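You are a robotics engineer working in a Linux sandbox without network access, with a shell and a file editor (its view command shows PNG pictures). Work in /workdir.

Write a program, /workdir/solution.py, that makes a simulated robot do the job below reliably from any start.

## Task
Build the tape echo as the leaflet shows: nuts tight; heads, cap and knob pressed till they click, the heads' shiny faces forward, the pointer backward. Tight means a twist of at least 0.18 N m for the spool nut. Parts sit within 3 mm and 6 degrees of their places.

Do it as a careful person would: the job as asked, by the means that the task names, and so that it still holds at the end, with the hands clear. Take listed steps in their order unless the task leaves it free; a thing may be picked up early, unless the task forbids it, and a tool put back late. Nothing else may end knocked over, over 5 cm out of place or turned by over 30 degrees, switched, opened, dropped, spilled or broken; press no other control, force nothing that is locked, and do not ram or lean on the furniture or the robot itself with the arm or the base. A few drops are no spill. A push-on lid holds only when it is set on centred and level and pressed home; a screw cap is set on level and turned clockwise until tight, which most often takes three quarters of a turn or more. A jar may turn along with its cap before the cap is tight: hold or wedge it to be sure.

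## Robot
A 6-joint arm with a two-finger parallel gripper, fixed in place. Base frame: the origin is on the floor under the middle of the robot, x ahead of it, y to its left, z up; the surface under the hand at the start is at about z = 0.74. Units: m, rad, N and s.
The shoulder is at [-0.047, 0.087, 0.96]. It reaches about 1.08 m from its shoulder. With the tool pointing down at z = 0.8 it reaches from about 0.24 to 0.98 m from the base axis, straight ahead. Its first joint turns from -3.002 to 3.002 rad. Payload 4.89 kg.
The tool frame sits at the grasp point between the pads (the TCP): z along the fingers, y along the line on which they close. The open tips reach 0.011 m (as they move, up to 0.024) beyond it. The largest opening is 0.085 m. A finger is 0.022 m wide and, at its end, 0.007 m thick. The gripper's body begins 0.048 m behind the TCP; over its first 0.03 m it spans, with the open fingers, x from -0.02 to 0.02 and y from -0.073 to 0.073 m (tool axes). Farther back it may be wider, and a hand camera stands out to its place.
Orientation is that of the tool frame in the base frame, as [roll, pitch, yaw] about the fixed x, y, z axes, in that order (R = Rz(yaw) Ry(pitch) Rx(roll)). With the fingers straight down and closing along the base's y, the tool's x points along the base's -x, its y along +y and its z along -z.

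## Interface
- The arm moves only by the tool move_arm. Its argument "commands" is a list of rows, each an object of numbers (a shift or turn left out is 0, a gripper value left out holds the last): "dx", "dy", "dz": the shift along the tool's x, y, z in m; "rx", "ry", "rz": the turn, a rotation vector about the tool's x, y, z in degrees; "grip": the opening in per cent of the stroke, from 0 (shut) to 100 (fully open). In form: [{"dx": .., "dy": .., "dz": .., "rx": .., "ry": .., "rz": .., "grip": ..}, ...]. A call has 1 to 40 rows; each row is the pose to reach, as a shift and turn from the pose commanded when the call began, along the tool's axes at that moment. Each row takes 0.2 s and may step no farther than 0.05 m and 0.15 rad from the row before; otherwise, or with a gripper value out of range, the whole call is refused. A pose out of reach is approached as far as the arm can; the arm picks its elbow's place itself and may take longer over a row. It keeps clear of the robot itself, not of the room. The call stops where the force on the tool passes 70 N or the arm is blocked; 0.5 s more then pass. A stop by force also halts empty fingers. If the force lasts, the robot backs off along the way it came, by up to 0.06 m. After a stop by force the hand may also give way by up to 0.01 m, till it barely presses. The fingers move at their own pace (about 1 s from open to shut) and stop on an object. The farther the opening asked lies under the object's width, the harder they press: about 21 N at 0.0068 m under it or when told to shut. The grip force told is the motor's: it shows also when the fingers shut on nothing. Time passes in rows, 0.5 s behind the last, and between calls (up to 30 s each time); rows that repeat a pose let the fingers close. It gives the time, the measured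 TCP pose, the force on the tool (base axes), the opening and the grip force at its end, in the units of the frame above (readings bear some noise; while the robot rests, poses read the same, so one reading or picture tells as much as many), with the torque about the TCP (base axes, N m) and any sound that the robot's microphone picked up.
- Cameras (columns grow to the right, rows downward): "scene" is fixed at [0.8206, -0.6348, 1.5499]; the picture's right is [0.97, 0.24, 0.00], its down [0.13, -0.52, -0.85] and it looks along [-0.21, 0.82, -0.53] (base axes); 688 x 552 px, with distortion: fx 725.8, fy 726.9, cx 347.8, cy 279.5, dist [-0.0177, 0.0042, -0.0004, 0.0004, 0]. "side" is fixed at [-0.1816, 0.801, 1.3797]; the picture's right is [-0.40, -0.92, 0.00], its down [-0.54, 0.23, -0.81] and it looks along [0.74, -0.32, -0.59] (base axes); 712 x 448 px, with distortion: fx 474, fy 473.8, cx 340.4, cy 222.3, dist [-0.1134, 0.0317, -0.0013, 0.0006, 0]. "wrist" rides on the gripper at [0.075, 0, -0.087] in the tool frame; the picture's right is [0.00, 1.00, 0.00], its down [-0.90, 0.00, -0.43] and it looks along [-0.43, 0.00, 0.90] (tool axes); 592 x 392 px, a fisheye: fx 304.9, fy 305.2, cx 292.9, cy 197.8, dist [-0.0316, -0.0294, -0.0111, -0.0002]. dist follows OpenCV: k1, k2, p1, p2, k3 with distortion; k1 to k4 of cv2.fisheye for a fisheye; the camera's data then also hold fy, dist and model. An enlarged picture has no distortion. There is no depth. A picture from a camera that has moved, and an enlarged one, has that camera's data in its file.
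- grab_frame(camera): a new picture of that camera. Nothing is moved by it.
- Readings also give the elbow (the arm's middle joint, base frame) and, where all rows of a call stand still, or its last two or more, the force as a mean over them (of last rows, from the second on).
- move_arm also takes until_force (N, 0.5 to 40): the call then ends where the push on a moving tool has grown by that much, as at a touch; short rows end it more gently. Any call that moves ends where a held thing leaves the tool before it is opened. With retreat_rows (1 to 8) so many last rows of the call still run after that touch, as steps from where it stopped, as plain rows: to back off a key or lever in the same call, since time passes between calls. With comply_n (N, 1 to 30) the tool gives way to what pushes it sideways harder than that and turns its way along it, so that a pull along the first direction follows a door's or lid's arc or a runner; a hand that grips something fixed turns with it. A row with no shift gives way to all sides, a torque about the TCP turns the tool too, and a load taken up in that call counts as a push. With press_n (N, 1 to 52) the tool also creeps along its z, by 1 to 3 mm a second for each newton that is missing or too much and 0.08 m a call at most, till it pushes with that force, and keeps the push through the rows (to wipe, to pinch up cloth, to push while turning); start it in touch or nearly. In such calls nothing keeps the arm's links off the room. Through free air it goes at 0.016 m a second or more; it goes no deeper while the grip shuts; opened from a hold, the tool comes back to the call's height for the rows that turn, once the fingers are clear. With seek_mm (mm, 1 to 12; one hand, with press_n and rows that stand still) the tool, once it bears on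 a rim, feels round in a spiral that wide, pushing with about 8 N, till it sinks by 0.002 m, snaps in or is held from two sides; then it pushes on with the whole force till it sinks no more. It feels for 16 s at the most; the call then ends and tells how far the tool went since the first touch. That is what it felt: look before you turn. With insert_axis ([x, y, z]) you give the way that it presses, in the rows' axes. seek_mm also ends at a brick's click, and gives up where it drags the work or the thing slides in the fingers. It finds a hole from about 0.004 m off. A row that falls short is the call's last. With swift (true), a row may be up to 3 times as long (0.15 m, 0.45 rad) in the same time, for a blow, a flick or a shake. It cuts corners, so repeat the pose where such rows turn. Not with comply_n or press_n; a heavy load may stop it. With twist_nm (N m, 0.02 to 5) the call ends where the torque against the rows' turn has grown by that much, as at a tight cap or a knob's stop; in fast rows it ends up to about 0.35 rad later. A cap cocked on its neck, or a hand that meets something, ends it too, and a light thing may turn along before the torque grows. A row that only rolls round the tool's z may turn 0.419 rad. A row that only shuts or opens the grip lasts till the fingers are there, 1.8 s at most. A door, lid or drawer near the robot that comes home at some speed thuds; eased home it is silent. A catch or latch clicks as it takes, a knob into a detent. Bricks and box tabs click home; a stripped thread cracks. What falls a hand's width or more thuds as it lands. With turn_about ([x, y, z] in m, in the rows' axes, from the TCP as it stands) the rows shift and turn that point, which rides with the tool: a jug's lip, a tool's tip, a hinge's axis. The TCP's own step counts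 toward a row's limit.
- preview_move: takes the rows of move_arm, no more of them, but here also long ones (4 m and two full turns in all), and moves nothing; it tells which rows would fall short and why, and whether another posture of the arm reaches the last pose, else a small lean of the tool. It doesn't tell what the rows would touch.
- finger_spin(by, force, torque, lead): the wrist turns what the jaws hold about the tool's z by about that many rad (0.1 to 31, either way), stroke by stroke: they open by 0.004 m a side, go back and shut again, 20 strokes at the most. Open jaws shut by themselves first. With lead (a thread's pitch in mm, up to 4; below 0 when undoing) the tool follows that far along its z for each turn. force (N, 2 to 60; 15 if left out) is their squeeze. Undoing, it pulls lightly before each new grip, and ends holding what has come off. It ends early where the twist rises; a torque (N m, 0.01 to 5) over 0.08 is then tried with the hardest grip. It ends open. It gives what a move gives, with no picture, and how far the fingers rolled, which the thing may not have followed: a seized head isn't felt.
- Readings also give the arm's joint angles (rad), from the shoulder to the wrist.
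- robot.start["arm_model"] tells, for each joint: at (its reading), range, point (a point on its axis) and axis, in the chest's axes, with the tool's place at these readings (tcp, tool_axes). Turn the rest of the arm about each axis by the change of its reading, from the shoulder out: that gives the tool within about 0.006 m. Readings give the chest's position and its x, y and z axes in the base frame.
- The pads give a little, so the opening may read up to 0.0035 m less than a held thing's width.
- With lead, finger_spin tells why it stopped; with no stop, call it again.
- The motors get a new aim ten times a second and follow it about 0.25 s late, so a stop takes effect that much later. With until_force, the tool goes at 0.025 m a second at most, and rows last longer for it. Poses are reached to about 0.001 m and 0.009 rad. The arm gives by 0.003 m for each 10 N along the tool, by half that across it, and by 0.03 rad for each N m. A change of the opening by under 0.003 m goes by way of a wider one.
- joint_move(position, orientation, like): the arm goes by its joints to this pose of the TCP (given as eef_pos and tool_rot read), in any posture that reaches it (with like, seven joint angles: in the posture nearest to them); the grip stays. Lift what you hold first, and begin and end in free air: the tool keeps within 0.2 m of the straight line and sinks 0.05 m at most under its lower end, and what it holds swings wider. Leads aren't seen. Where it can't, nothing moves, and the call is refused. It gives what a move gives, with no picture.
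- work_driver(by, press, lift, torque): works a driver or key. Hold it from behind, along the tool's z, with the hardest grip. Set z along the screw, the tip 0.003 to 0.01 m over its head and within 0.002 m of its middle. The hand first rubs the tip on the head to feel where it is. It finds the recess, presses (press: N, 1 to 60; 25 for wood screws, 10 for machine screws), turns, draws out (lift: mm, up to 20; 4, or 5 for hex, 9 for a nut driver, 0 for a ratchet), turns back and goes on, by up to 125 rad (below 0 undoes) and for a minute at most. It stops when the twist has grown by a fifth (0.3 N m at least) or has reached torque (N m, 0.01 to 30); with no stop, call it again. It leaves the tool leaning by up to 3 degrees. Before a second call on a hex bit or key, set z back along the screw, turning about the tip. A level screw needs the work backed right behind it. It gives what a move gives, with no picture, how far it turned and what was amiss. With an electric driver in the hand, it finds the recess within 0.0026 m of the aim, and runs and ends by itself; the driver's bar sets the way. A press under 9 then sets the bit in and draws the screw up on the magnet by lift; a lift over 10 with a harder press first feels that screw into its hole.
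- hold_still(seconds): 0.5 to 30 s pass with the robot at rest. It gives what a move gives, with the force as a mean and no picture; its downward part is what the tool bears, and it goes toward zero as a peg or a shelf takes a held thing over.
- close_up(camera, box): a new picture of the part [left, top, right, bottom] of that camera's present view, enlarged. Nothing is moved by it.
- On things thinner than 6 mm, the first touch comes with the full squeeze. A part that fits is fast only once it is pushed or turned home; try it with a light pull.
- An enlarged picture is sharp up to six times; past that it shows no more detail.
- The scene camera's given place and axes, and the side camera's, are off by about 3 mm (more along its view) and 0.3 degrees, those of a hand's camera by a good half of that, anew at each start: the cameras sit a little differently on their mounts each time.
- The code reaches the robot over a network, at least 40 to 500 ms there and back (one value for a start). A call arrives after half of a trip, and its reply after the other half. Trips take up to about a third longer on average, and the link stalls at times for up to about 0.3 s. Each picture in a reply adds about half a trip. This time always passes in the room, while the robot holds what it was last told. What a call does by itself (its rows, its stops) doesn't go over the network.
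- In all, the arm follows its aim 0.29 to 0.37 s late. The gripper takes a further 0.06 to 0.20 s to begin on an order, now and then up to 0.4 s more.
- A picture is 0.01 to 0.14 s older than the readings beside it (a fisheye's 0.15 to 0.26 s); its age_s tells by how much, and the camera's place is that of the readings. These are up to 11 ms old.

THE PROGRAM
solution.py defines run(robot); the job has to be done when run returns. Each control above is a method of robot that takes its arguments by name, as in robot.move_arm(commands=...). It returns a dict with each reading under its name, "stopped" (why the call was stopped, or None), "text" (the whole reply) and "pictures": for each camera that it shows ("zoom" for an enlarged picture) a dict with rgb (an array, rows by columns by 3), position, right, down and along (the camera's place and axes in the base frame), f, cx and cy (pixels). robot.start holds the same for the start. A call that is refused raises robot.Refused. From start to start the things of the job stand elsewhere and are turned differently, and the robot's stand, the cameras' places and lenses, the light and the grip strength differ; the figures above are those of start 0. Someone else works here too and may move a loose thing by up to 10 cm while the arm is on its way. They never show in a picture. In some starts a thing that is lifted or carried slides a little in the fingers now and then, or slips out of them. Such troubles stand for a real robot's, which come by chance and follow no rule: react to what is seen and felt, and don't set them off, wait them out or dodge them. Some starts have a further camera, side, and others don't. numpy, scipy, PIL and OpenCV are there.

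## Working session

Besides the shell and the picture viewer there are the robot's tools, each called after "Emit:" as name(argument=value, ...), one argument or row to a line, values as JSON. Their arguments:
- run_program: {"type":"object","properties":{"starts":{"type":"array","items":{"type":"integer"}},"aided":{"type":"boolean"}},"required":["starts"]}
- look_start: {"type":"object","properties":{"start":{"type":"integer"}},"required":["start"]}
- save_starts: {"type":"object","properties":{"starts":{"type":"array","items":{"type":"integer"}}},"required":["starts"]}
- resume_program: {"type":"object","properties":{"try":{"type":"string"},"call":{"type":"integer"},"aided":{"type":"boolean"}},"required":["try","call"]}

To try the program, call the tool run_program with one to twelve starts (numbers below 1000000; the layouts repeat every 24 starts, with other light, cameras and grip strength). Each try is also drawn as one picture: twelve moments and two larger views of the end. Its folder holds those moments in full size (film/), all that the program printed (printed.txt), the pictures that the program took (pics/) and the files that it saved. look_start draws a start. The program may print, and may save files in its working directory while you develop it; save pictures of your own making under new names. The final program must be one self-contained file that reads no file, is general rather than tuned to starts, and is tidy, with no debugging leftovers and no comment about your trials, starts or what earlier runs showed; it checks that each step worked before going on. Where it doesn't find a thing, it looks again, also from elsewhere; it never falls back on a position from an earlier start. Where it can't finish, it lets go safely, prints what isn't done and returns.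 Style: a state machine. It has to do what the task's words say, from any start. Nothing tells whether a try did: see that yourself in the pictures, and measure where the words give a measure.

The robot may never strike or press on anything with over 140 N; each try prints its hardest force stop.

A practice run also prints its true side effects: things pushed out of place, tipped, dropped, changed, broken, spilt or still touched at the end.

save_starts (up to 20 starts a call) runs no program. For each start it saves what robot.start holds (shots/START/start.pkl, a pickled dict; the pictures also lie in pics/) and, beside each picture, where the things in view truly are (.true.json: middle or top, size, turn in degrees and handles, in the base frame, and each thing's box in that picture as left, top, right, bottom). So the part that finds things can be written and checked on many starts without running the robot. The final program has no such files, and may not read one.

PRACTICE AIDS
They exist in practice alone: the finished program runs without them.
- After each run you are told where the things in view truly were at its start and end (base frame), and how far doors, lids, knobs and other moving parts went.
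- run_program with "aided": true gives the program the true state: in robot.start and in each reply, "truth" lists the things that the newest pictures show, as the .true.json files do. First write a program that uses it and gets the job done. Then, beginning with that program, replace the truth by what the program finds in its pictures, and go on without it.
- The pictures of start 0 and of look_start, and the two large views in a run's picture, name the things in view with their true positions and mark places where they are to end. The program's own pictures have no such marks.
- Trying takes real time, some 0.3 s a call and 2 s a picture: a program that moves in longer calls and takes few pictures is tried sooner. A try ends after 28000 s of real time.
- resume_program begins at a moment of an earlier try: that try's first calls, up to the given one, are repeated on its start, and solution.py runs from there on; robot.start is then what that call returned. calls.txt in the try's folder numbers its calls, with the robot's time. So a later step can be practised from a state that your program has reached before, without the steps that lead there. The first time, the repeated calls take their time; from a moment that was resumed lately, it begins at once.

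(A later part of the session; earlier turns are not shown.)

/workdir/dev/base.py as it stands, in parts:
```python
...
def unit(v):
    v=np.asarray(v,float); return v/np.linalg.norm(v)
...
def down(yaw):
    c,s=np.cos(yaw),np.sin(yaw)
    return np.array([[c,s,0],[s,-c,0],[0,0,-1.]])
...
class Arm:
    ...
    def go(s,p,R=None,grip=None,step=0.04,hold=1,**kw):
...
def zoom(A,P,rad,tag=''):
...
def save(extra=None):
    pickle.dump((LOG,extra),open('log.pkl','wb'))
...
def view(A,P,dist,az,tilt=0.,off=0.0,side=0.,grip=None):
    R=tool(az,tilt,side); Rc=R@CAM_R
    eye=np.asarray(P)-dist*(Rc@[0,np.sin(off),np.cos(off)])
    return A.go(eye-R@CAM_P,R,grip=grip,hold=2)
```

```bash
cd /workdir; ls runs/005_start0; cat > dev/mont.py <<'E'
import cv2,numpy as np,pickle,sys
def mont(ims,cols,size,out,rot=False):
    ims=[cv2.resize(np.ascontiguousarray(i[::-1,::-1] if rot else i),(size,int(size*i.shape[0]/i.shape[1])),interpolation=cv2.INTER_AREA if i.shape[1]>size else cv2.INTER_CUBIC) for i in ims]
    h=max(i.shape[0] for i in ims); ims=[np.pad(i,((0,h-i.shape[0]),(0,0),(0,0))) for i in ims]
    while len(ims)%cols: ims.append(np.zeros_like(ims[0]))
    cv2.imwrite(out,np.vstack([np.hstack(ims[i:i+cols]) for i in range(0,len(ims),cols)])[...,::-1])
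E
python3 -c "
import sys;sys.path.insert(0,'dev')
from mont import *
L,_=pickle.load(open('runs/005_start0/log.pkl','rb'))
mont([l['rgb'] for l in L if l['tag']=='post'][::2],4,400,'pics/a.png',1)
mont([l['rgb'] for l in L if l['tag']!='post'][:8],4,400,'pics/b.png',1)
import glob
f=sorted(glob.glob('runs/005_start0/pics/*zoom.png'))[-2:]
mont([cv2.imread(x)[...,::-1] for x in f],2,700,'pics/c.png')
"
```

```text
calls.txt
film
film.png
log.pkl
pics
printed.txt
solution.py
```

View /workdir/pics/a.png

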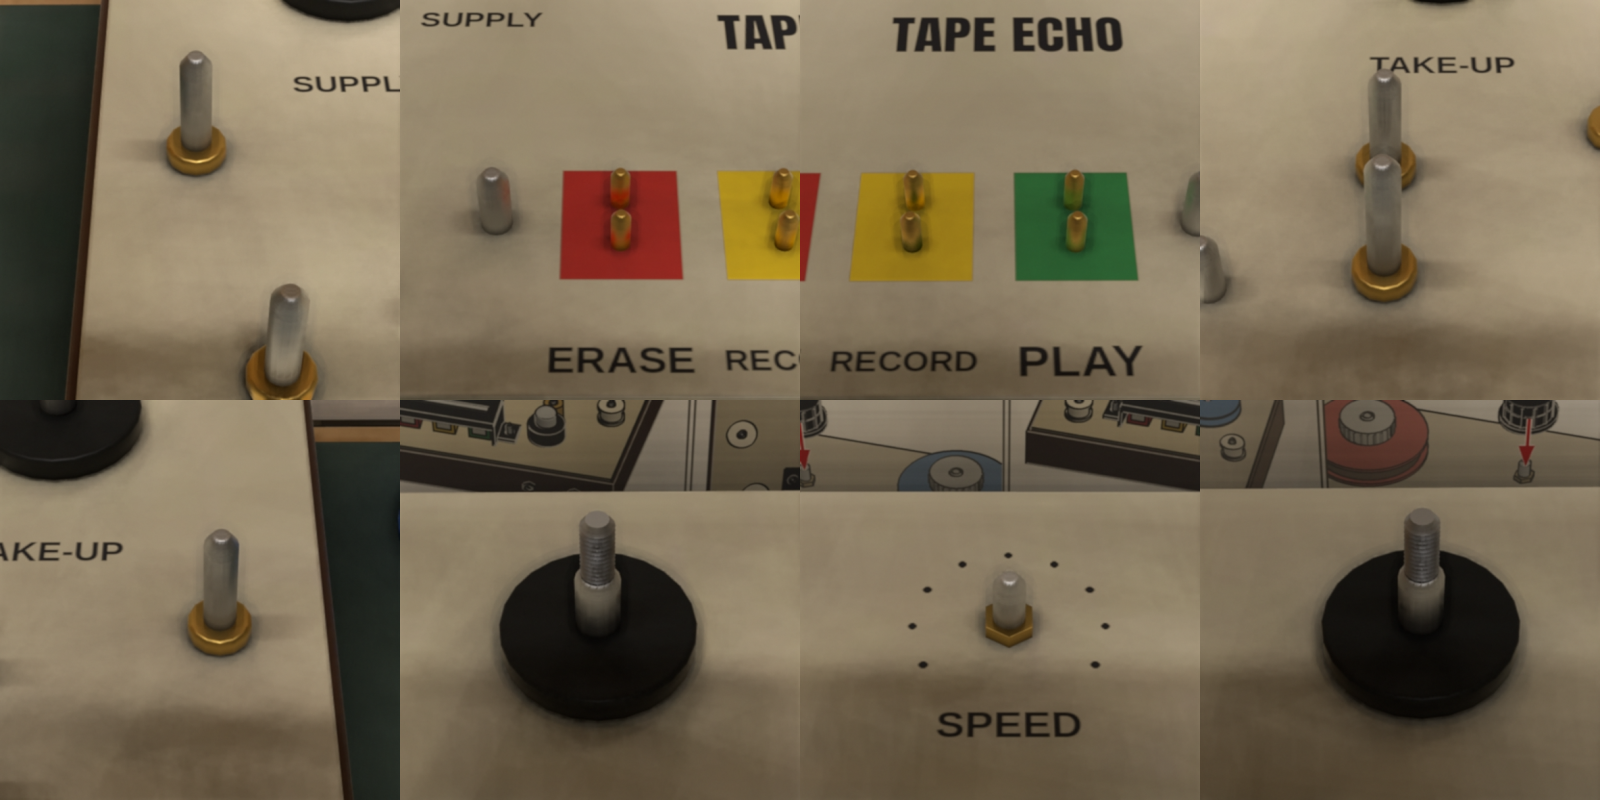

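View /workdir/pics/b.png

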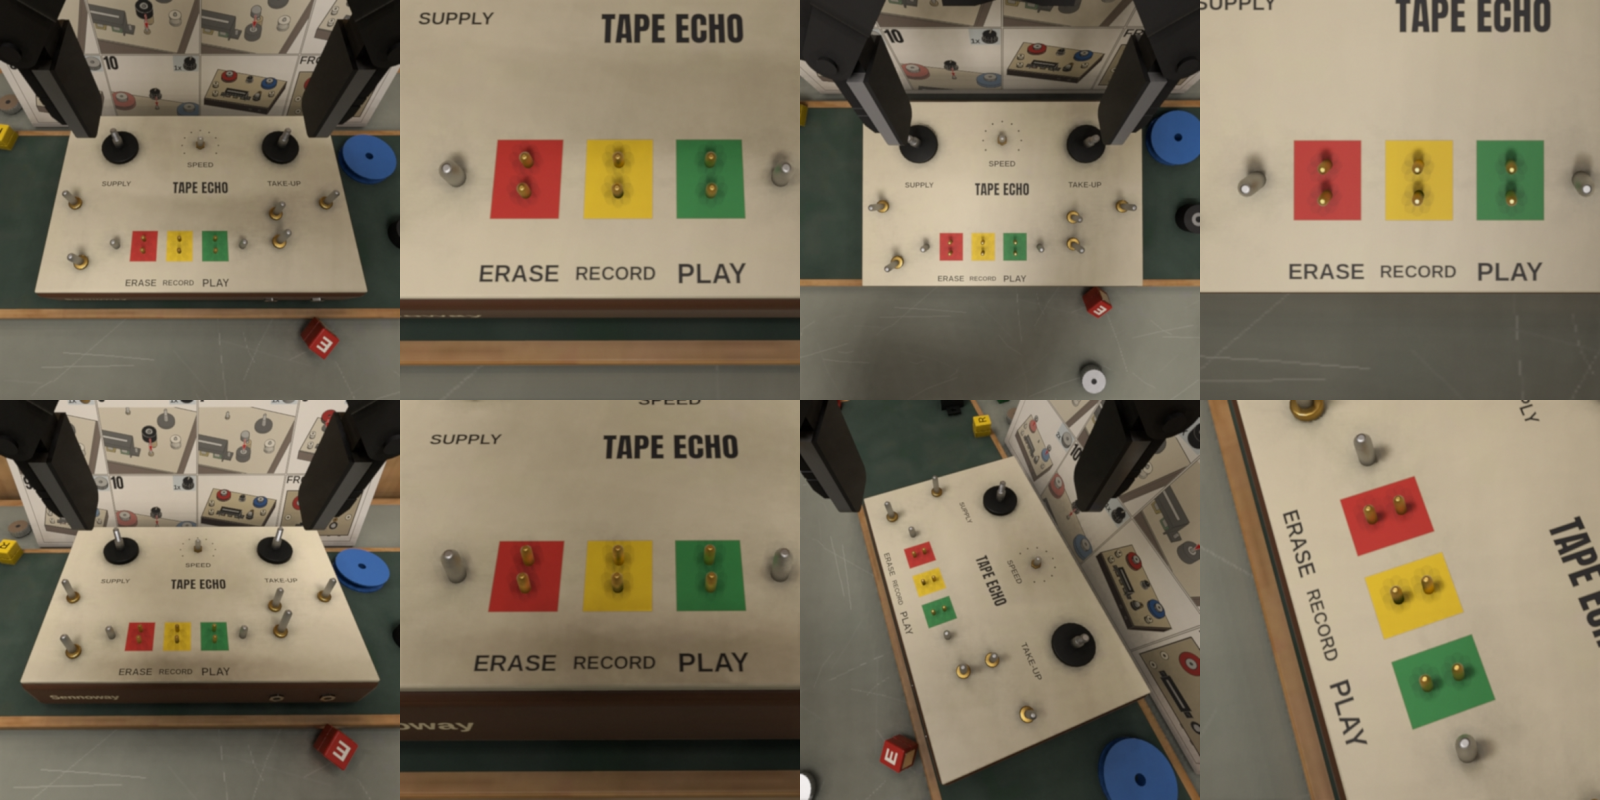

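View /workdir/pics/c.png

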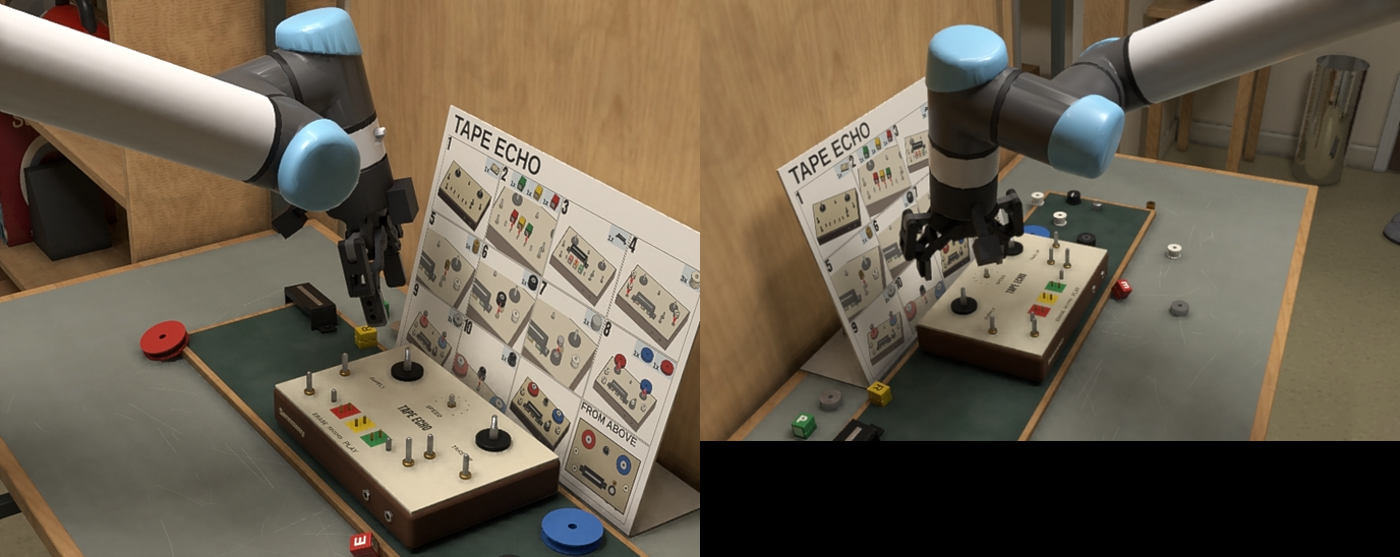

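```bash
cd /workdir; cat dev/base.py > solution.py; cat >> solution.py <<'E'
def run(robot):
    A=Arm(robot); rad=np.radians
    T=list(robot.start['truth'])
    A.go([0.45,0.40,1.05],down(np.radians(225)))
    C=np.array([0.605,0.506,0.80]); X=unit([1,-1,0]); Y=unit([1,1,0])
    T=[t for t in T if 'deck' not in t['name']]
    T.sort(key=lambda t:np.dot(t['centre'],X))
    seen=set()
    for t in T:
        P=np.array(t['centre']); sz=max(t['size'])*0.7+0.006
        az0=np.degrees(np.arctan2(P[1],P[0]))
        for az,tilt,dist,off in [(az0+(35 if P@X>0 else -35),18,0.2,0.0),(az0-(35 if P@X>0 else -35),18,0.2,0.0),(az0,0,0.2,-0.35)]:
            r=view(A,P,dist,rad(az),rad(tilt),off)
            print(t['name'],r['stopped'],(np.array(r['eef_pos'])-A.p).round(4))
            zoom(A,P,sz,t['name'])['truth']=t
    save(T)
E
```

```text
(no output)
```

Emit:
run_program(
  starts=[0],
  aided=true,
)

```text
start 0: the program ran to its end; ended at 152 s after 91 calls; force stops 1, the hardest at 98 N; side effects: none; picture: runs/006_start0/film.png
truly, at the start (base frame, m): head cover middle [0.418, 0.792, 0.761], turned 128.0 degrees; guide roller middle [0.898, 0.355, 0.76], turned 162.0 degrees; guide roller middle [0.816, 0.348, 0.76], turned -138.0 degrees; guide roller middle [0.663, 0.212, 0.748], turned -50.0 degrees; capstan sleeve middle [0.809, 0.173, 0.749], turned -30.0 degrees; pinch roller middle [0.733, 0.338, 0.76], turned -165.0 degrees; full spool middle [0.269, 0.676, 0.755], turned -151.0 degrees; empty spool middle [0.781, 0.414, 0.758], turned -45.0 degrees; erase head middle [0.593, 0.346, 0.756], turned 100.0 degrees; record head middle [0.504, 0.73, 0.762], turned 126.0 degrees; play head middle [0.499, 0.824, 0.75], turned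 -133.0 degrees; roller cap middle [0.837, 0.265, 0.759], turned 133.0 degrees; spool nut middle [0.535, 0.786, 0.746], turned -25.0 degrees; spool nut middle [0.528, 0.284, 0.746], turned -64.0 degrees; speed knob middle [0.878, 0.293, 0.761], turned 48.0 degrees
truly, at the end (base frame, m): head cover middle [0.418, 0.792, 0.761], turned 128.0 degrees; guide roller middle [0.898, 0.355, 0.76], turned 162.0 degrees; guide roller middle [0.816, 0.348, 0.76], turned -138.0 degrees; guide roller middle [0.663, 0.212, 0.748], turned -50.0 degrees; capstan sleeve middle [0.809, 0.173, 0.749], turned -30.0 degrees; pinch roller middle [0.733, 0.338, 0.76], turned -165.0 degrees; full spool middle [0.269, 0.676, 0.755], turned -151.0 degrees; empty spool middle [0.781, 0.414, 0.758], turned -45.0 degrees; erase head middle [0.593, 0.346, 0.756], turned 100.0 degrees; record head middle [0.504, 0.73, 0.762], turned 126.0 degrees; play head middle [0.499, 0.824, 0.75], turned -133.0 degrees; roller cap middle [0.837, 0.265, 0.759], turned 133.0 degrees; spool nut middle [0.535, 0.786, 0.746], turned -25.0 degrees; spool nut middle [0.528, 0.284, 0.746], turned -64.0 degrees; speed knob middle [0.878, 0.293, 0.761], turned 48.0 degrees; tape echo deck middle [0.605, 0.506, 0.793], turned -45.0 degrees
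full spool None [-0.0008  0.0025  0.0004]
full spool None [ 0.0001 -0.0006 -0.0003]
full spool None [-0.0006  0.0025 -0.    ]
head cover None [0.0023 0.0019 0.0015]
head cover None [ 0.0015  0.0014 -0.0004]
head cover None [-0.0016 -0.0067 -0.0016]
play head None [ 0.0004 -0.0058 -0.0006]
play head None [ 0.0012 -0.0034 -0.0032]
play head None [-0.0129 -0.0383 -0.013 ]
spool nut None [ 0.0169 -0.0368 -0.0255]
spool nut None [ 0.0178 -0.0355 -0.0224]
spool nut stopped in row 3: the force on the tool passed its limit at 98 N (the readings are from after the stop); the commanded pose is now the measured one [0. 0. 0.]
record head None [ 0.0014 -0.0054 -0.0021]
record head None [ 0.0021 -0.0017 -0.0029]
record head None [-0.0028  0.     -0.0009]
spool nut None [ 0.0232 -0.0014  0.0015]
spool nut None [ 0.0205 -0.0028  0.0011]
spool nut None [ 0.0205  0.0012 -0.0011]
erase head None [ 0.0194  0.0015 -0.0005]
erase head None [0.0185 0.0016 0.0003]
erase head None [ 0.0159  0.005  -0.0018]
empty spool None [ 0.016   0.0108 -0.0032]
empty spool None [ 0.0141  0.0093 -0.003 ]
empty spool None [ 0.014   0.0155 -0.0048]
pinch roller None [ 0.019   0.0099 -0.0018]
pinch roller None [ 0.0182  0.0081 -0.0023]
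pinch roller None [ 0.018   0.0131 -0.0038]
guide roller None [ 0.0277  0.0052 -0.0014]
guide roller None [0.0239 0.0036 0.0003]
guide roller None [ 0.024   0.008  -0.0009]
guide roller None [ 0.0187  0.0108 -0.0037]
guide roller None [ 0.018   0.0118 -0.0037]
guide roller None [ 0.0158  0.0163 -0.0057]
guide roller None [ 0.0198  0.0174 -0.0056]
guide roller None [ 0.018   0.0159 -0.004 ]
guide roller None [-0.0262  0.012  -0.0183]
roller cap None [-0.0543  0.0493 -0.0394]
roller cap None [-0.0422  0.0524 -0.0415]
roller cap None [-0.0478  0.0286 -0.0272]
speed knob None [-0.0487  0.0383 -0.0338]
speed knob None [-0.0375  0.0414 -0.0348]
speed knob None [-0.0443  0.0203 -0.023 ]
capstan sleeve None [-0.0718  0.0614 -0.0459]
capstan sleeve None [-0.0615  0.0614 -0.0458]
capstan sleeve None [-0.0711  0.0406 -0.0324]
```

```bash
cd /workdir; python3 -c "
import sys;sys.path.insert(0,'dev')
from mont import *
L,_=pickle.load(open('runs/006_start0/log.pkl','rb'))
mont([l['rgb'] for l in L[:24]],6,280,'pics/a.png',1)
mont([l['rgb'] for l in L[24:30]+L[33:]],6,280,'pics/b.png',1)
print([round(l['f']) for l in L])
"
```

```text
[1209, 1220, 1020, 543, 546, 476, 2208, 2208, 2208, 2208, 2208, 2208, 2208, 2208, 2208, 2208, 2208, 1887, 2208, 2208, 2156, 1119, 1132, 983, 1955, 1952, 1598, 2208, 2208, 2060, 2208, 2208, 2057, 2208, 2208, 2201, 2208, 2208, 2208, 2008, 2208, 1952, 2208, 2208, 2208]
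```

View /workdir/pics/a.png

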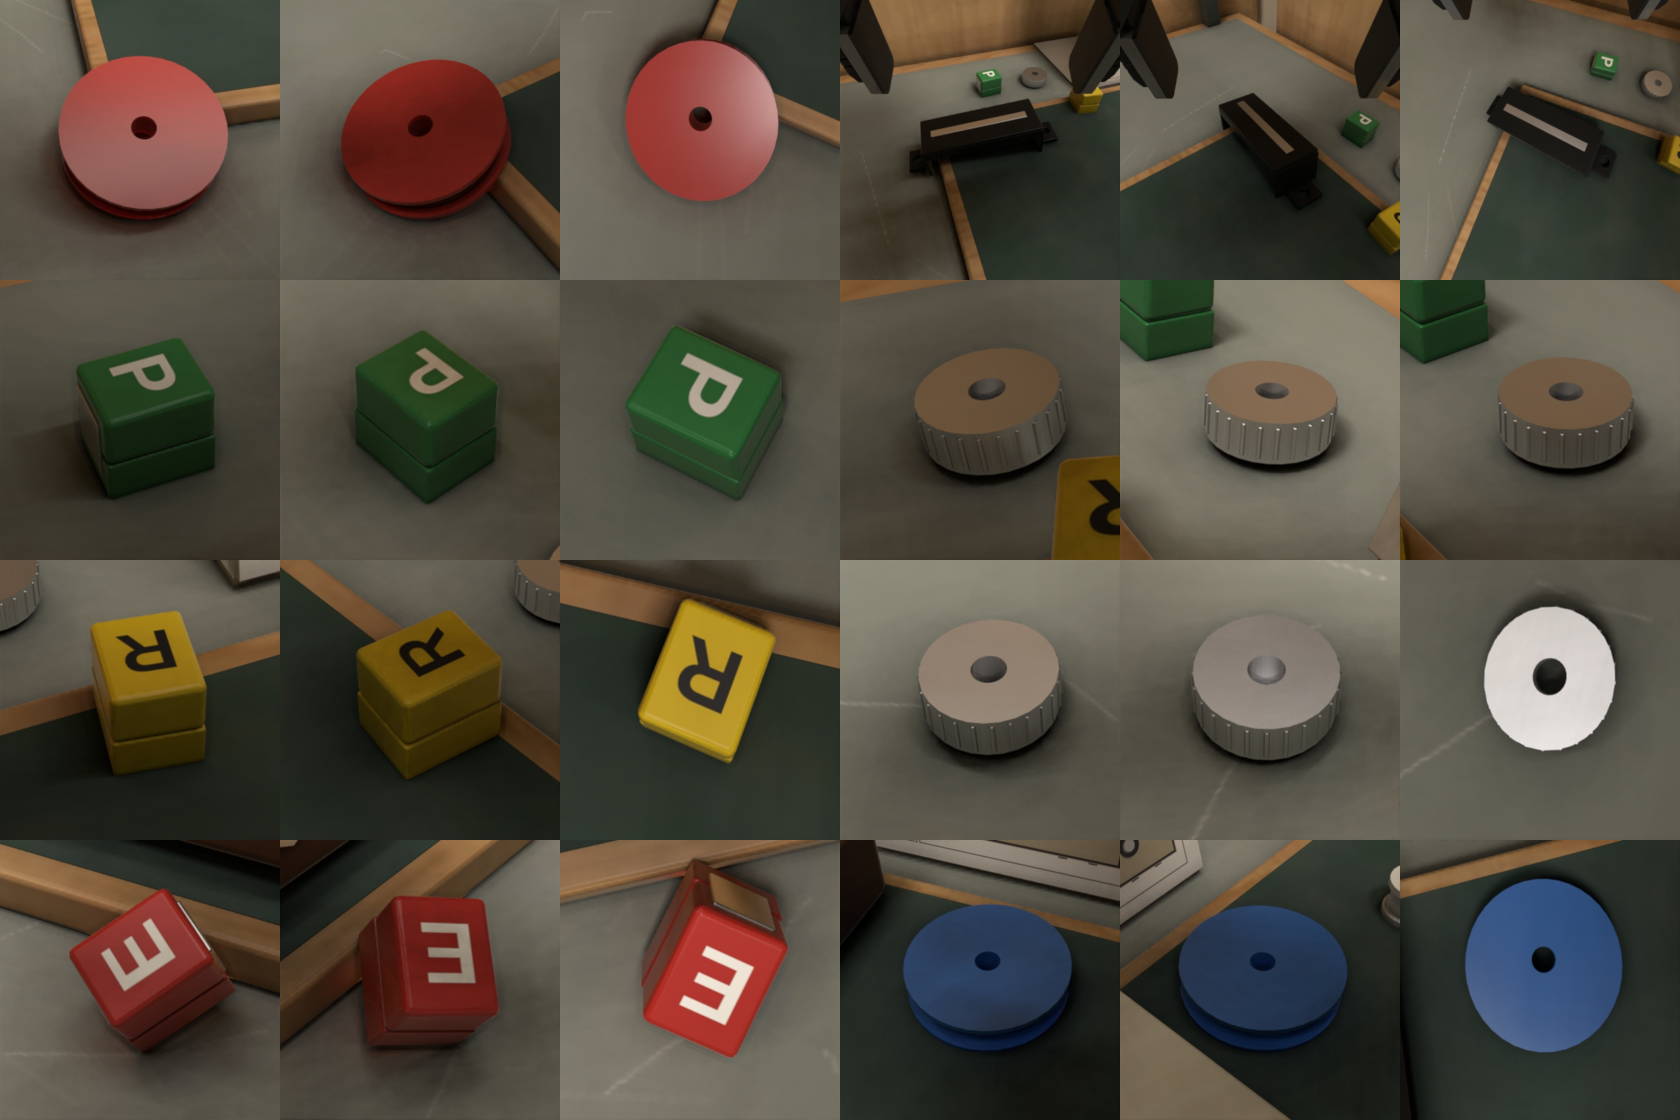

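View /workdir/pics/b.png

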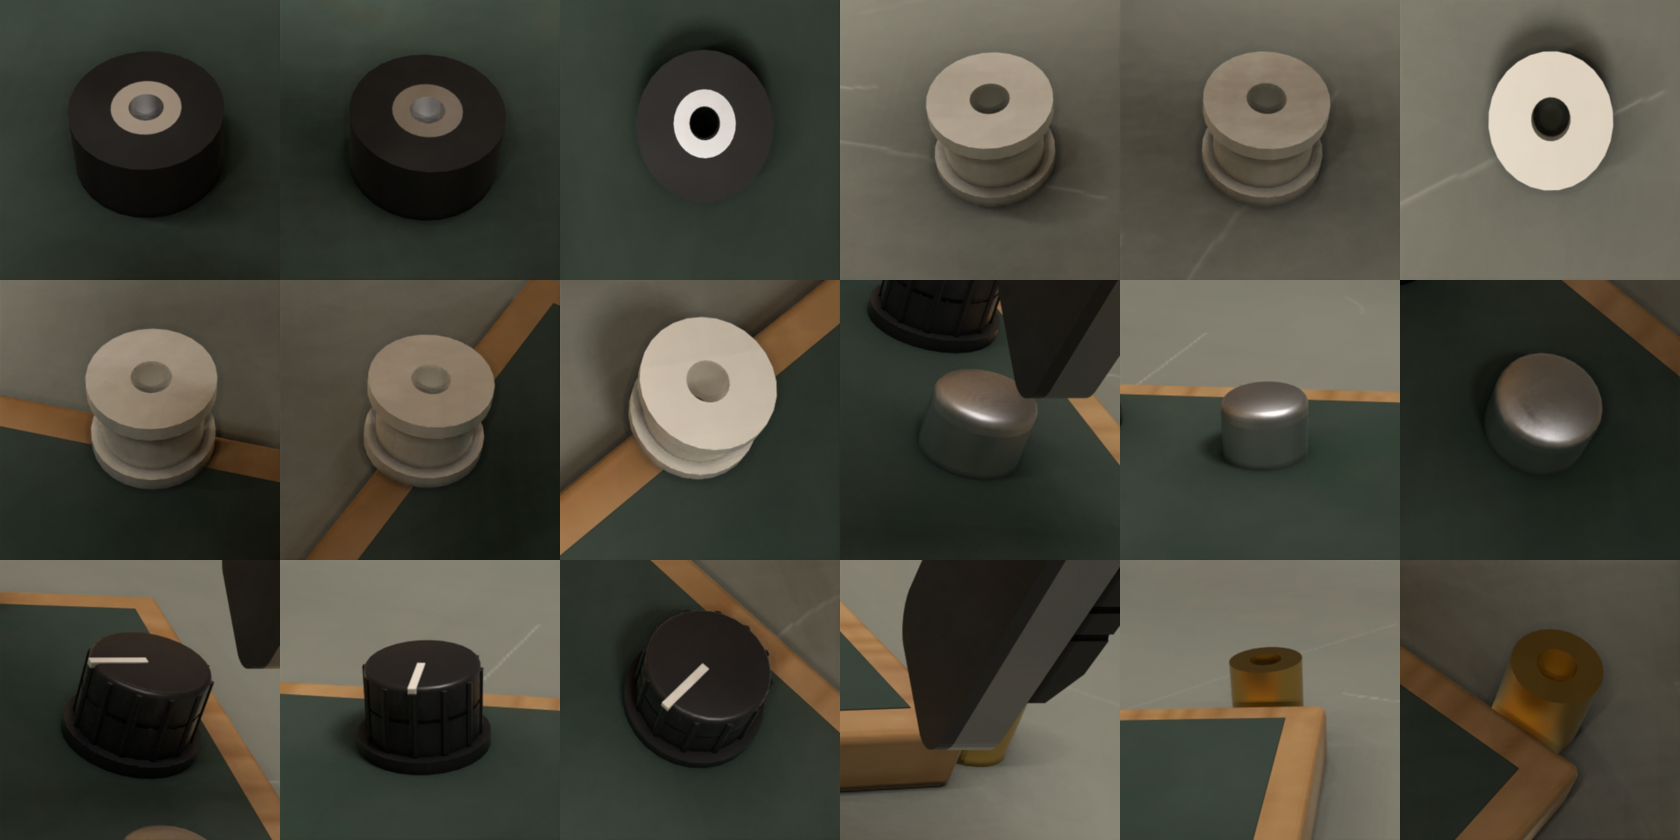

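```bash
cd /workdir; cat > dev/vis0.py <<'E'
import numpy as np,cv2,pickle
from scipy.spatial.transform import Rotation as Rot
from scipy.optimize import least_squares
def Rz(a): c,s=np.cos(a),np.sin(a); return np.array([[c,-s,0],[s,c,0],[0,0,1.]])
def cam(l,cal):
    R=np.array([l['right'],l['down'],l['along']]).T
    U,_,V=np.linalg.svd(R); R=U@V
    return l['position']+R@cal[:3], R@Rot.from_rotvec(cal[3:6]).as_matrix()
def proj(l,P,cal=np.zeros(6)):
    C,R=cam(l,cal); d=(P-C)@R
    return d[...,:2]/d[...,2:]*l['f']+[l['cx'],l['cy']]
def ray(l,uv,cal):
    C,R=cam(l,cal); d=R@np.r_[(np.array(uv)-[l['cx'],l['cy']])/l['f'],1]; return C,d/np.linalg.norm(d)
def ortho(l,O,Rd,xr,yr,res,cal,z=0):
    x,y=np.meshgrid(np.arange(xr[0],xr[1],res),np.arange(yr[1],yr[0],-res))
    uv=proj(l,O+np.stack([x,y,0*x+z],-1)@Rd.T,cal).astype(np.float32)
    return cv2.remap(l['rgb'],uv[...,0],uv[...,1],cv2.INTER_LINEAR)
def search(img,uv,n,rng):
    s=np.arange(-rng,rng+.01,.5); q=(uv[:,None]+n[:,None]*s[None,:,None]).astype(np.float32)
    t=np.stack([-n[:,1],n[:,0]],1)
    p=sum(cv2.remap(img,(q[...,0]+k*t[:,:1]).astype(np.float32),(q[...,1]+k*t[:,1:]).astype(np.float32),cv2.INTER_LINEAR,borderMode=cv2.BORDER_REPLICATE) for k in(-2,-1,0,1,2))/5
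    g=np.linalg.norm(p[:,4:]-p[:,:-4],axis=2); s=s[2:-2]
    i=np.clip(g.argmax(1),1,len(s)-2); a,b,c=[g[np.arange(len(i)),i+k] for k in(-1,0,1)]
    return s[i]+.5*np.clip(.5*(a-c)/np.minimum(a-2*b+c,-1e-6),-1,1),b
E
python3 - <<'E'
import sys;sys.path.insert(0,'/workdir/dev')
from vis0 import *
from mont import mont
L,_=pickle.load(open('/workdir/runs/005_start0/log.pkl','rb'))
O=np.array([0.605,0.506,0.797]);Rd=Rz(-np.pi/4)
ims=[]
for l in [L[0],L[2]]:
    im=ortho(l,O,Rd,(-.15,.15),(-.1,.1),.00025,np.zeros(6))
    for x in np.arange(-.14,.15,.02): cv2.line(im,(int((x+.15)/.00025),0),(int((x+.15)/.00025),800),(0,0,255) if abs(x)>1e-6 else (255,0,0),1)
    for y in np.arange(-.08,.1,.02): cv2.line(im,(0,int((.1-y)/.00025)),(1200,int((.1-y)/.00025)),(0,0,255) if abs(y)>1e-6 else (255,0,0),1)
    ims.append(im)
mont(ims[1:],1,1200,'/workdir/pics/a.png')
E
```

```text
(no output)
```

View /workdir/pics/a.png

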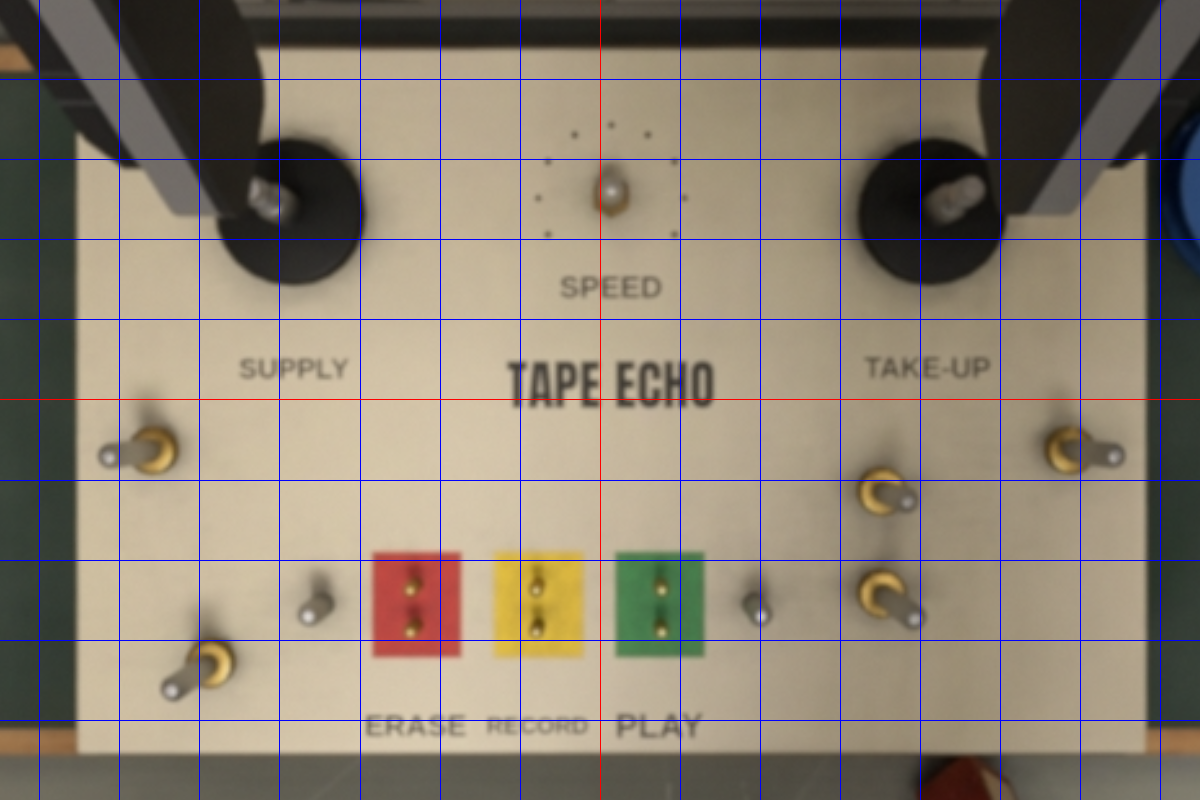

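```bash
cd /workdir; cat > dev/cal0.py <<'E'
import sys;sys.path.insert(0,'/workdir/dev')
from vis0 import *
from mont import mont
np.set_printoptions(precision=5,suppress=True,linewidth=150)
L,_=pickle.load(open('/workdir/runs/005_start0/log.pkl','rb'))
for l in L: l['im']=cv2.GaussianBlur(l['rgb'].astype(np.float32),(0,0),.8)
def rect(cx,cy,w,h,n):
    t=np.linspace(-.42,.42,n); P=[];T=[]
    for s in(-1,1):
        P+= [[cx+s*w/2,cy+a*h,0] for a in t]+[[cx+a*w,cy+s*h/2,0] for a in t]; T+=[[0,1,0]]*n+[[1,0,0]]*n
    return np.array(P),np.array(T,float)
def model(g):
    m=[rect(g[0]+k*g[1],g[2],g[3],g[4],8) for k in(-1,0,1)]+[rect(0,0,g[5],g[6],30)]
    return np.vstack([a for a,b in m]),np.vstack([b for a,b in m])
x=np.r_[np.zeros(6),0.605,0.506,0.797,-np.pi/4,-.018,.03,-.051,.022,.026,.266,.176,0,0]
def pts(x):
    P,T=model(x[10:17]); R=Rz(x[9])@Rot.from_rotvec([x[17],x[18],0]).as_matrix(); return x[6:9]+P@R.T,T@R.T
for rng in (.004,.003,.002,.001,.0007,.0007):
    P,T=pts(x); obs=[]
    for l in L:
        uv=proj(l,P,x[:6]); t=proj(l,P+T*1e-4,x[:6])-uv; t/=np.linalg.norm(t,axis=1)[:,None]; n=np.c_[-t[:,1],t[:,0]]
        d=np.linalg.norm(P-l['position'],axis=1).mean(); r=max(3,rng*l['f']/d)
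        ok=np.where((uv.min(1)>r)&(uv.max(1)<591-r))[0]
        if len(ok)<4: continue
        s,b=search(l['im'],uv[ok],n[ok],r); k=b>10
        obs.append((l,ok[k],(uv[ok]+n[ok]*s[:,None])[k],n[ok][k],d/l['f']*1000))
    def res(x):
        P,_=pts(x); return np.concatenate([((proj(l,P[i],x[:6])-q)*n).sum(1)*w for l,i,q,n,w in obs])
    o=least_squares(res,x,loss='cauchy',f_scale=rng*150,x_scale=1e-3); x=o.x
    print(rng,np.median(abs(o.fun)),len(o.fun)); print(x)
P,_=pts(x)
for l,i,q,n,w in obs:
    e=((proj(l,P[i],x[:6])-q)*n).sum(1)*w
    a=least_squares(lambda a:e-n@a,[0,0],loss='cauchy',f_scale=.1)
    print(l['tag'],len(e),np.median(abs(e)).round(3),a.x.round(3),np.median(abs(a.fun)).round(3))
np.save('/workdir/dev/cal0.npy',x)
E
python3 dev/cal0.py
```

```text
0.004 0.1446440431548315 2512
[ 0.00208 -0.00083 -0.00052 -0.00024 -0.0002   0.00224  0.60474  0.50493  0.80127 -0.78728 -0.01799  0.02994 -0.0498   0.02193  0.02591  0.26348
  0.17363  0.00102  0.00065]
0.003 0.1045339637283623 2670
[ 0.00186 -0.00123 -0.0003  -0.00135  0.00075  0.00143  0.60473  0.50483  0.80164 -0.78633 -0.018    0.02988 -0.04971  0.02187  0.02587  0.26303
  0.17328 -0.00073  0.00084]
0.002 0.09617891852564835 2683
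[ 0.00183 -0.00122 -0.00035 -0.00131  0.00088  0.00135  0.60475  0.50485  0.80163 -0.78627 -0.01799  0.02988 -0.04974  0.02188  0.02589  0.26307
  0.17332 -0.00132  0.00082]
0.001 0.09112732096232791 2696
[ 0.00172 -0.00123 -0.00044 -0.00137  0.00125  0.00108  0.60479  0.50483  0.80166 -0.7858  -0.01804  0.02989 -0.04978  0.02188  0.0259   0.26309
  0.17334 -0.00177  0.00132]
0.0007 0.08677074678053742 2700
[ 0.00165 -0.00122 -0.00049 -0.00138  0.00149  0.00089  0.60482  0.50483  0.80168 -0.78552 -0.01807  0.02989 -0.04979  0.02189  0.02593  0.26309
  0.17334 -0.00195  0.0015 ]
0.0007 0.08738989432481462 2700
[ 0.00164 -0.00122 -0.00048 -0.00137  0.0015   0.00093  0.60482  0.50483  0.80168 -0.78555 -0.01806  0.02989 -0.04979  0.02189  0.02592  0.26308
  0.17333 -0.00196  0.00148]
deck 211 0.077 [0.027 0.047] 0.08
sq 112 0.068 [-0.062  0.011] 0.045
deck 207 0.104 [ 0.069 -0.013] 0.102
sq 113 0.137 [-0.053  0.124] 0.043
deck 216 0.135 [0.079 0.109] 0.122
sq 112 0.043 [-0.035  0.004] 0.029
deck 216 0.065 [-0.031  0.067] 0.048
sq 115 0.085 [-0.117 -0.026] 0.036
deck 216 0.076 [-0.034  0.127] 0.073
sq 114 0.049 [-0.033 -0.039] 0.048
deck 215 0.108 [0.162 0.022] 0.087
sq 113 0.112 [-0.139 -0.05 ] 0.037
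deck 213 0.098 [ 0.04  -0.127] 0.084
sq 112 0.142 [-0.012 -0.232] 0.063
post 20 0.048 [ 0.449 -5.986] 0.02
post 10 0.529 [-0.243  0.488] 0.0
post 50 0.043 [-0.055 -0.046] 0.046
post 79 0.117 [ 0.013 -0.132] 0.053
post 73 0.096 [0.152 0.016] 0.071
post 76 0.073 [ 0.031 -0.085] 0.04
post 5 0.242 [0.305 0.464] 0.006
post 20 0.225 [0.378 1.469] 0.012
post 18 0.027 [2.444 1.739] 0.029
post 10 0.073 [-0.626 -0.073] 0.013
post 13 0.007 [-0.017  0.009] 0.008
post 11 0.139 [-0.23   0.139] 0.015
post 10 0.069 [ 0.065 -0.129] 0.011
post 10 0.159 [-0.628  0.155] 0.013
post 10 0.155 [ 0.437 -0.48 ] 0.019
```

```bash
cd /workdir; cat >> dev/cal0.py <<'E'
print('--- fixed geometry')
x0=x.copy(); G=np.array([-.018,.03,-.05,.022,.026,.264,.174,0,0])
def full(y,extra):
    xx=np.r_[y[:10],G]; P,_=pts(xx); out=[]
    for l,i,q,n,w in obs:
        l2=dict(l)
        if extra: l2['cx']=l['cx']+y[10]*1e3; l2['cy']=l['cy']+y[11]*1e3
        e=((proj(l2,P[i],y[:6])-q)*n).sum(1)*w
        if extra:
            uv=proj(l2,P,y[:6]); cen=np.repeat([uv[0:32].mean(0),uv[32:64].mean(0),uv[64:96].mean(0),uv[96:].mean(0)],[32,32,32,120],0)
            e=e+np.sign(((q-cen[i])*n).sum(1))*np.where(i<96,y[12],y[13])*1e3*w
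        out.append(e)
    return out
for extra in (0,1):
    o=least_squares(lambda y:np.concatenate(full(y,extra)),np.r_[x0[:10],np.zeros(4*extra)],loss='cauchy',f_scale=.1,x_scale=1e-3)
    print(o.x,np.median(abs(o.fun)),o.cost)
for (l,i,q,n,w),e in zip(obs,full(o.x,1)):
    if len(e)<40: continue
    a=least_squares(lambda a:e-n@a,[0,0],loss='cauchy',f_scale=.1)
    print(l['tag'],len(e),np.median(abs(e)).round(3),a.x.round(3),np.median(abs(a.fun)).round(3),l['age_s'])
np.save('/workdir/dev/cal0.npy',o.x)
E
python3 dev/cal0.py | sed -n '/---/,$p'; python3 - <<'E'
import pickle,numpy as np
from scipy.spatial.transform import Rotation as Rot
np.set_printoptions(precision=5,suppress=True,linewidth=150)
L,_=pickle.load(open('/workdir/runs/005_start0/log.pkl','rb'))
for l in L[:14]:
    R=Rot.from_euler('xyz',l['rot']).as_matrix(); Rc=np.array([l['right'],l['down'],l['along']]).T
    print(R.T@(l['position']-l['eef']),Rot.from_matrix(R.T@Rc).as_euler('ZYX'),l['position'])
E
```

```text
--- fixed geometry
[ 0.00168 -0.0014  -0.00161 -0.00233  0.00153  0.00022  0.60474  0.50496  0.80176 -0.78507] 0.11771374107362834 14.631513316567432
[ 0.00199 -0.00128 -0.00112 -0.00108 -0.0002   0.0011   0.60482  0.50495  0.80175 -0.78653 -0.00031 -0.00044 -0.00015 -0.00025] 0.0934772795844971 12.204371689394131
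deck 211 0.06 [ 0.009 -0.029] 0.053 0.173
sq 112 0.083 [-0.021  0.088] 0.049 0.178
deck 207 0.079 [0.003 0.037] 0.072 0.181
sq 113 0.144 [-0.016  0.199] 0.087 0.167
deck 216 0.093 [0.031 0.024] 0.097 0.17
sq 112 0.064 [0.003 0.052] 0.048 0.182
deck 216 0.083 [-0.101  0.008] 0.067 0.158
sq 115 0.07 [0.004 0.068] 0.047 0.167
deck 216 0.047 [-0.029  0.066] 0.051 0.184
sq 114 0.068 [-0.029  0.018] 0.084 0.153
deck 215 0.111 [ 0.117 -0.059] 0.078 0.161
sq 113 0.063 [-0.092  0.056] 0.048 0.183
deck 213 0.131 [ 0.048 -0.169] 0.092 0.183
sq 112 0.095 [ 0.09  -0.105] 0.062 0.175
post 50 0.121 [ 0.113 -0.089] 0.053 0.171
post 79 0.205 [ 0.057 -0.261] 0.045 0.178
post 73 0.094 [ 0.116 -0.022] 0.07 0.175
post 76 0.103 [-0.094 -0.104] 0.045 0.165
[ 0.07509 -0.00069 -0.087  ] [ 1.57182  0.00063 -0.44452] [0.5278 0.4295 1.0473]
[ 0.07509 -0.00069 -0.0871 ] [ 1.57182  0.00058 -0.44457] [0.5278 0.4295 1.0474]
[ 0.07514 -0.00099 -0.08689] [ 1.5718   0.00203 -0.44332] [0.6084 0.5064 1.0577]
[ 0.07514 -0.00099 -0.08689] [ 1.57176  0.00201 -0.44349] [0.6084 0.5064 1.0577]
[ 0.07518 -0.00075 -0.08714] [ 1.57127  0.00073 -0.44362] [0.4854 0.3895 1.014 ]
[ 0.0752  -0.00075 -0.08704] [ 1.57135  0.00076 -0.44341] [0.4854 0.3895 1.0139]
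[ 0.076   -0.00038 -0.08705] [ 1.57087  0.00167 -0.44624] [0.6316 0.4055 1.0637]
[ 0.076   -0.00038 -0.08715] [ 1.57087  0.00162 -0.44628] [0.6316 0.4055 1.0638]
[ 0.07449 -0.0001  -0.0872 ] [ 1.57034 -0.00099 -0.44354] [0.5053 0.5312 1.063 ]
[ 0.07445 -0.00019 -0.0871 ] [ 1.57024 -0.00101 -0.44355] [0.5053 0.5311 1.0629]
[ 0.0746  -0.00037 -0.08742] [ 1.5725  -0.00025 -0.44479] [0.563  0.4256 1.0724]
[ 0.07464 -0.00028 -0.08738] [ 1.57245 -0.00029 -0.4449 ] [0.563  0.4257 1.0724]
[ 0.07576 -0.00052 -0.08675] [ 1.57189  0.00138 -0.44565] [0.5237 0.462  1.071 ]
[ 0.07576 -0.00052 -0.08675] [ 1.57199  0.00147 -0.44569] [0.5237 0.462  1.071 ]
```

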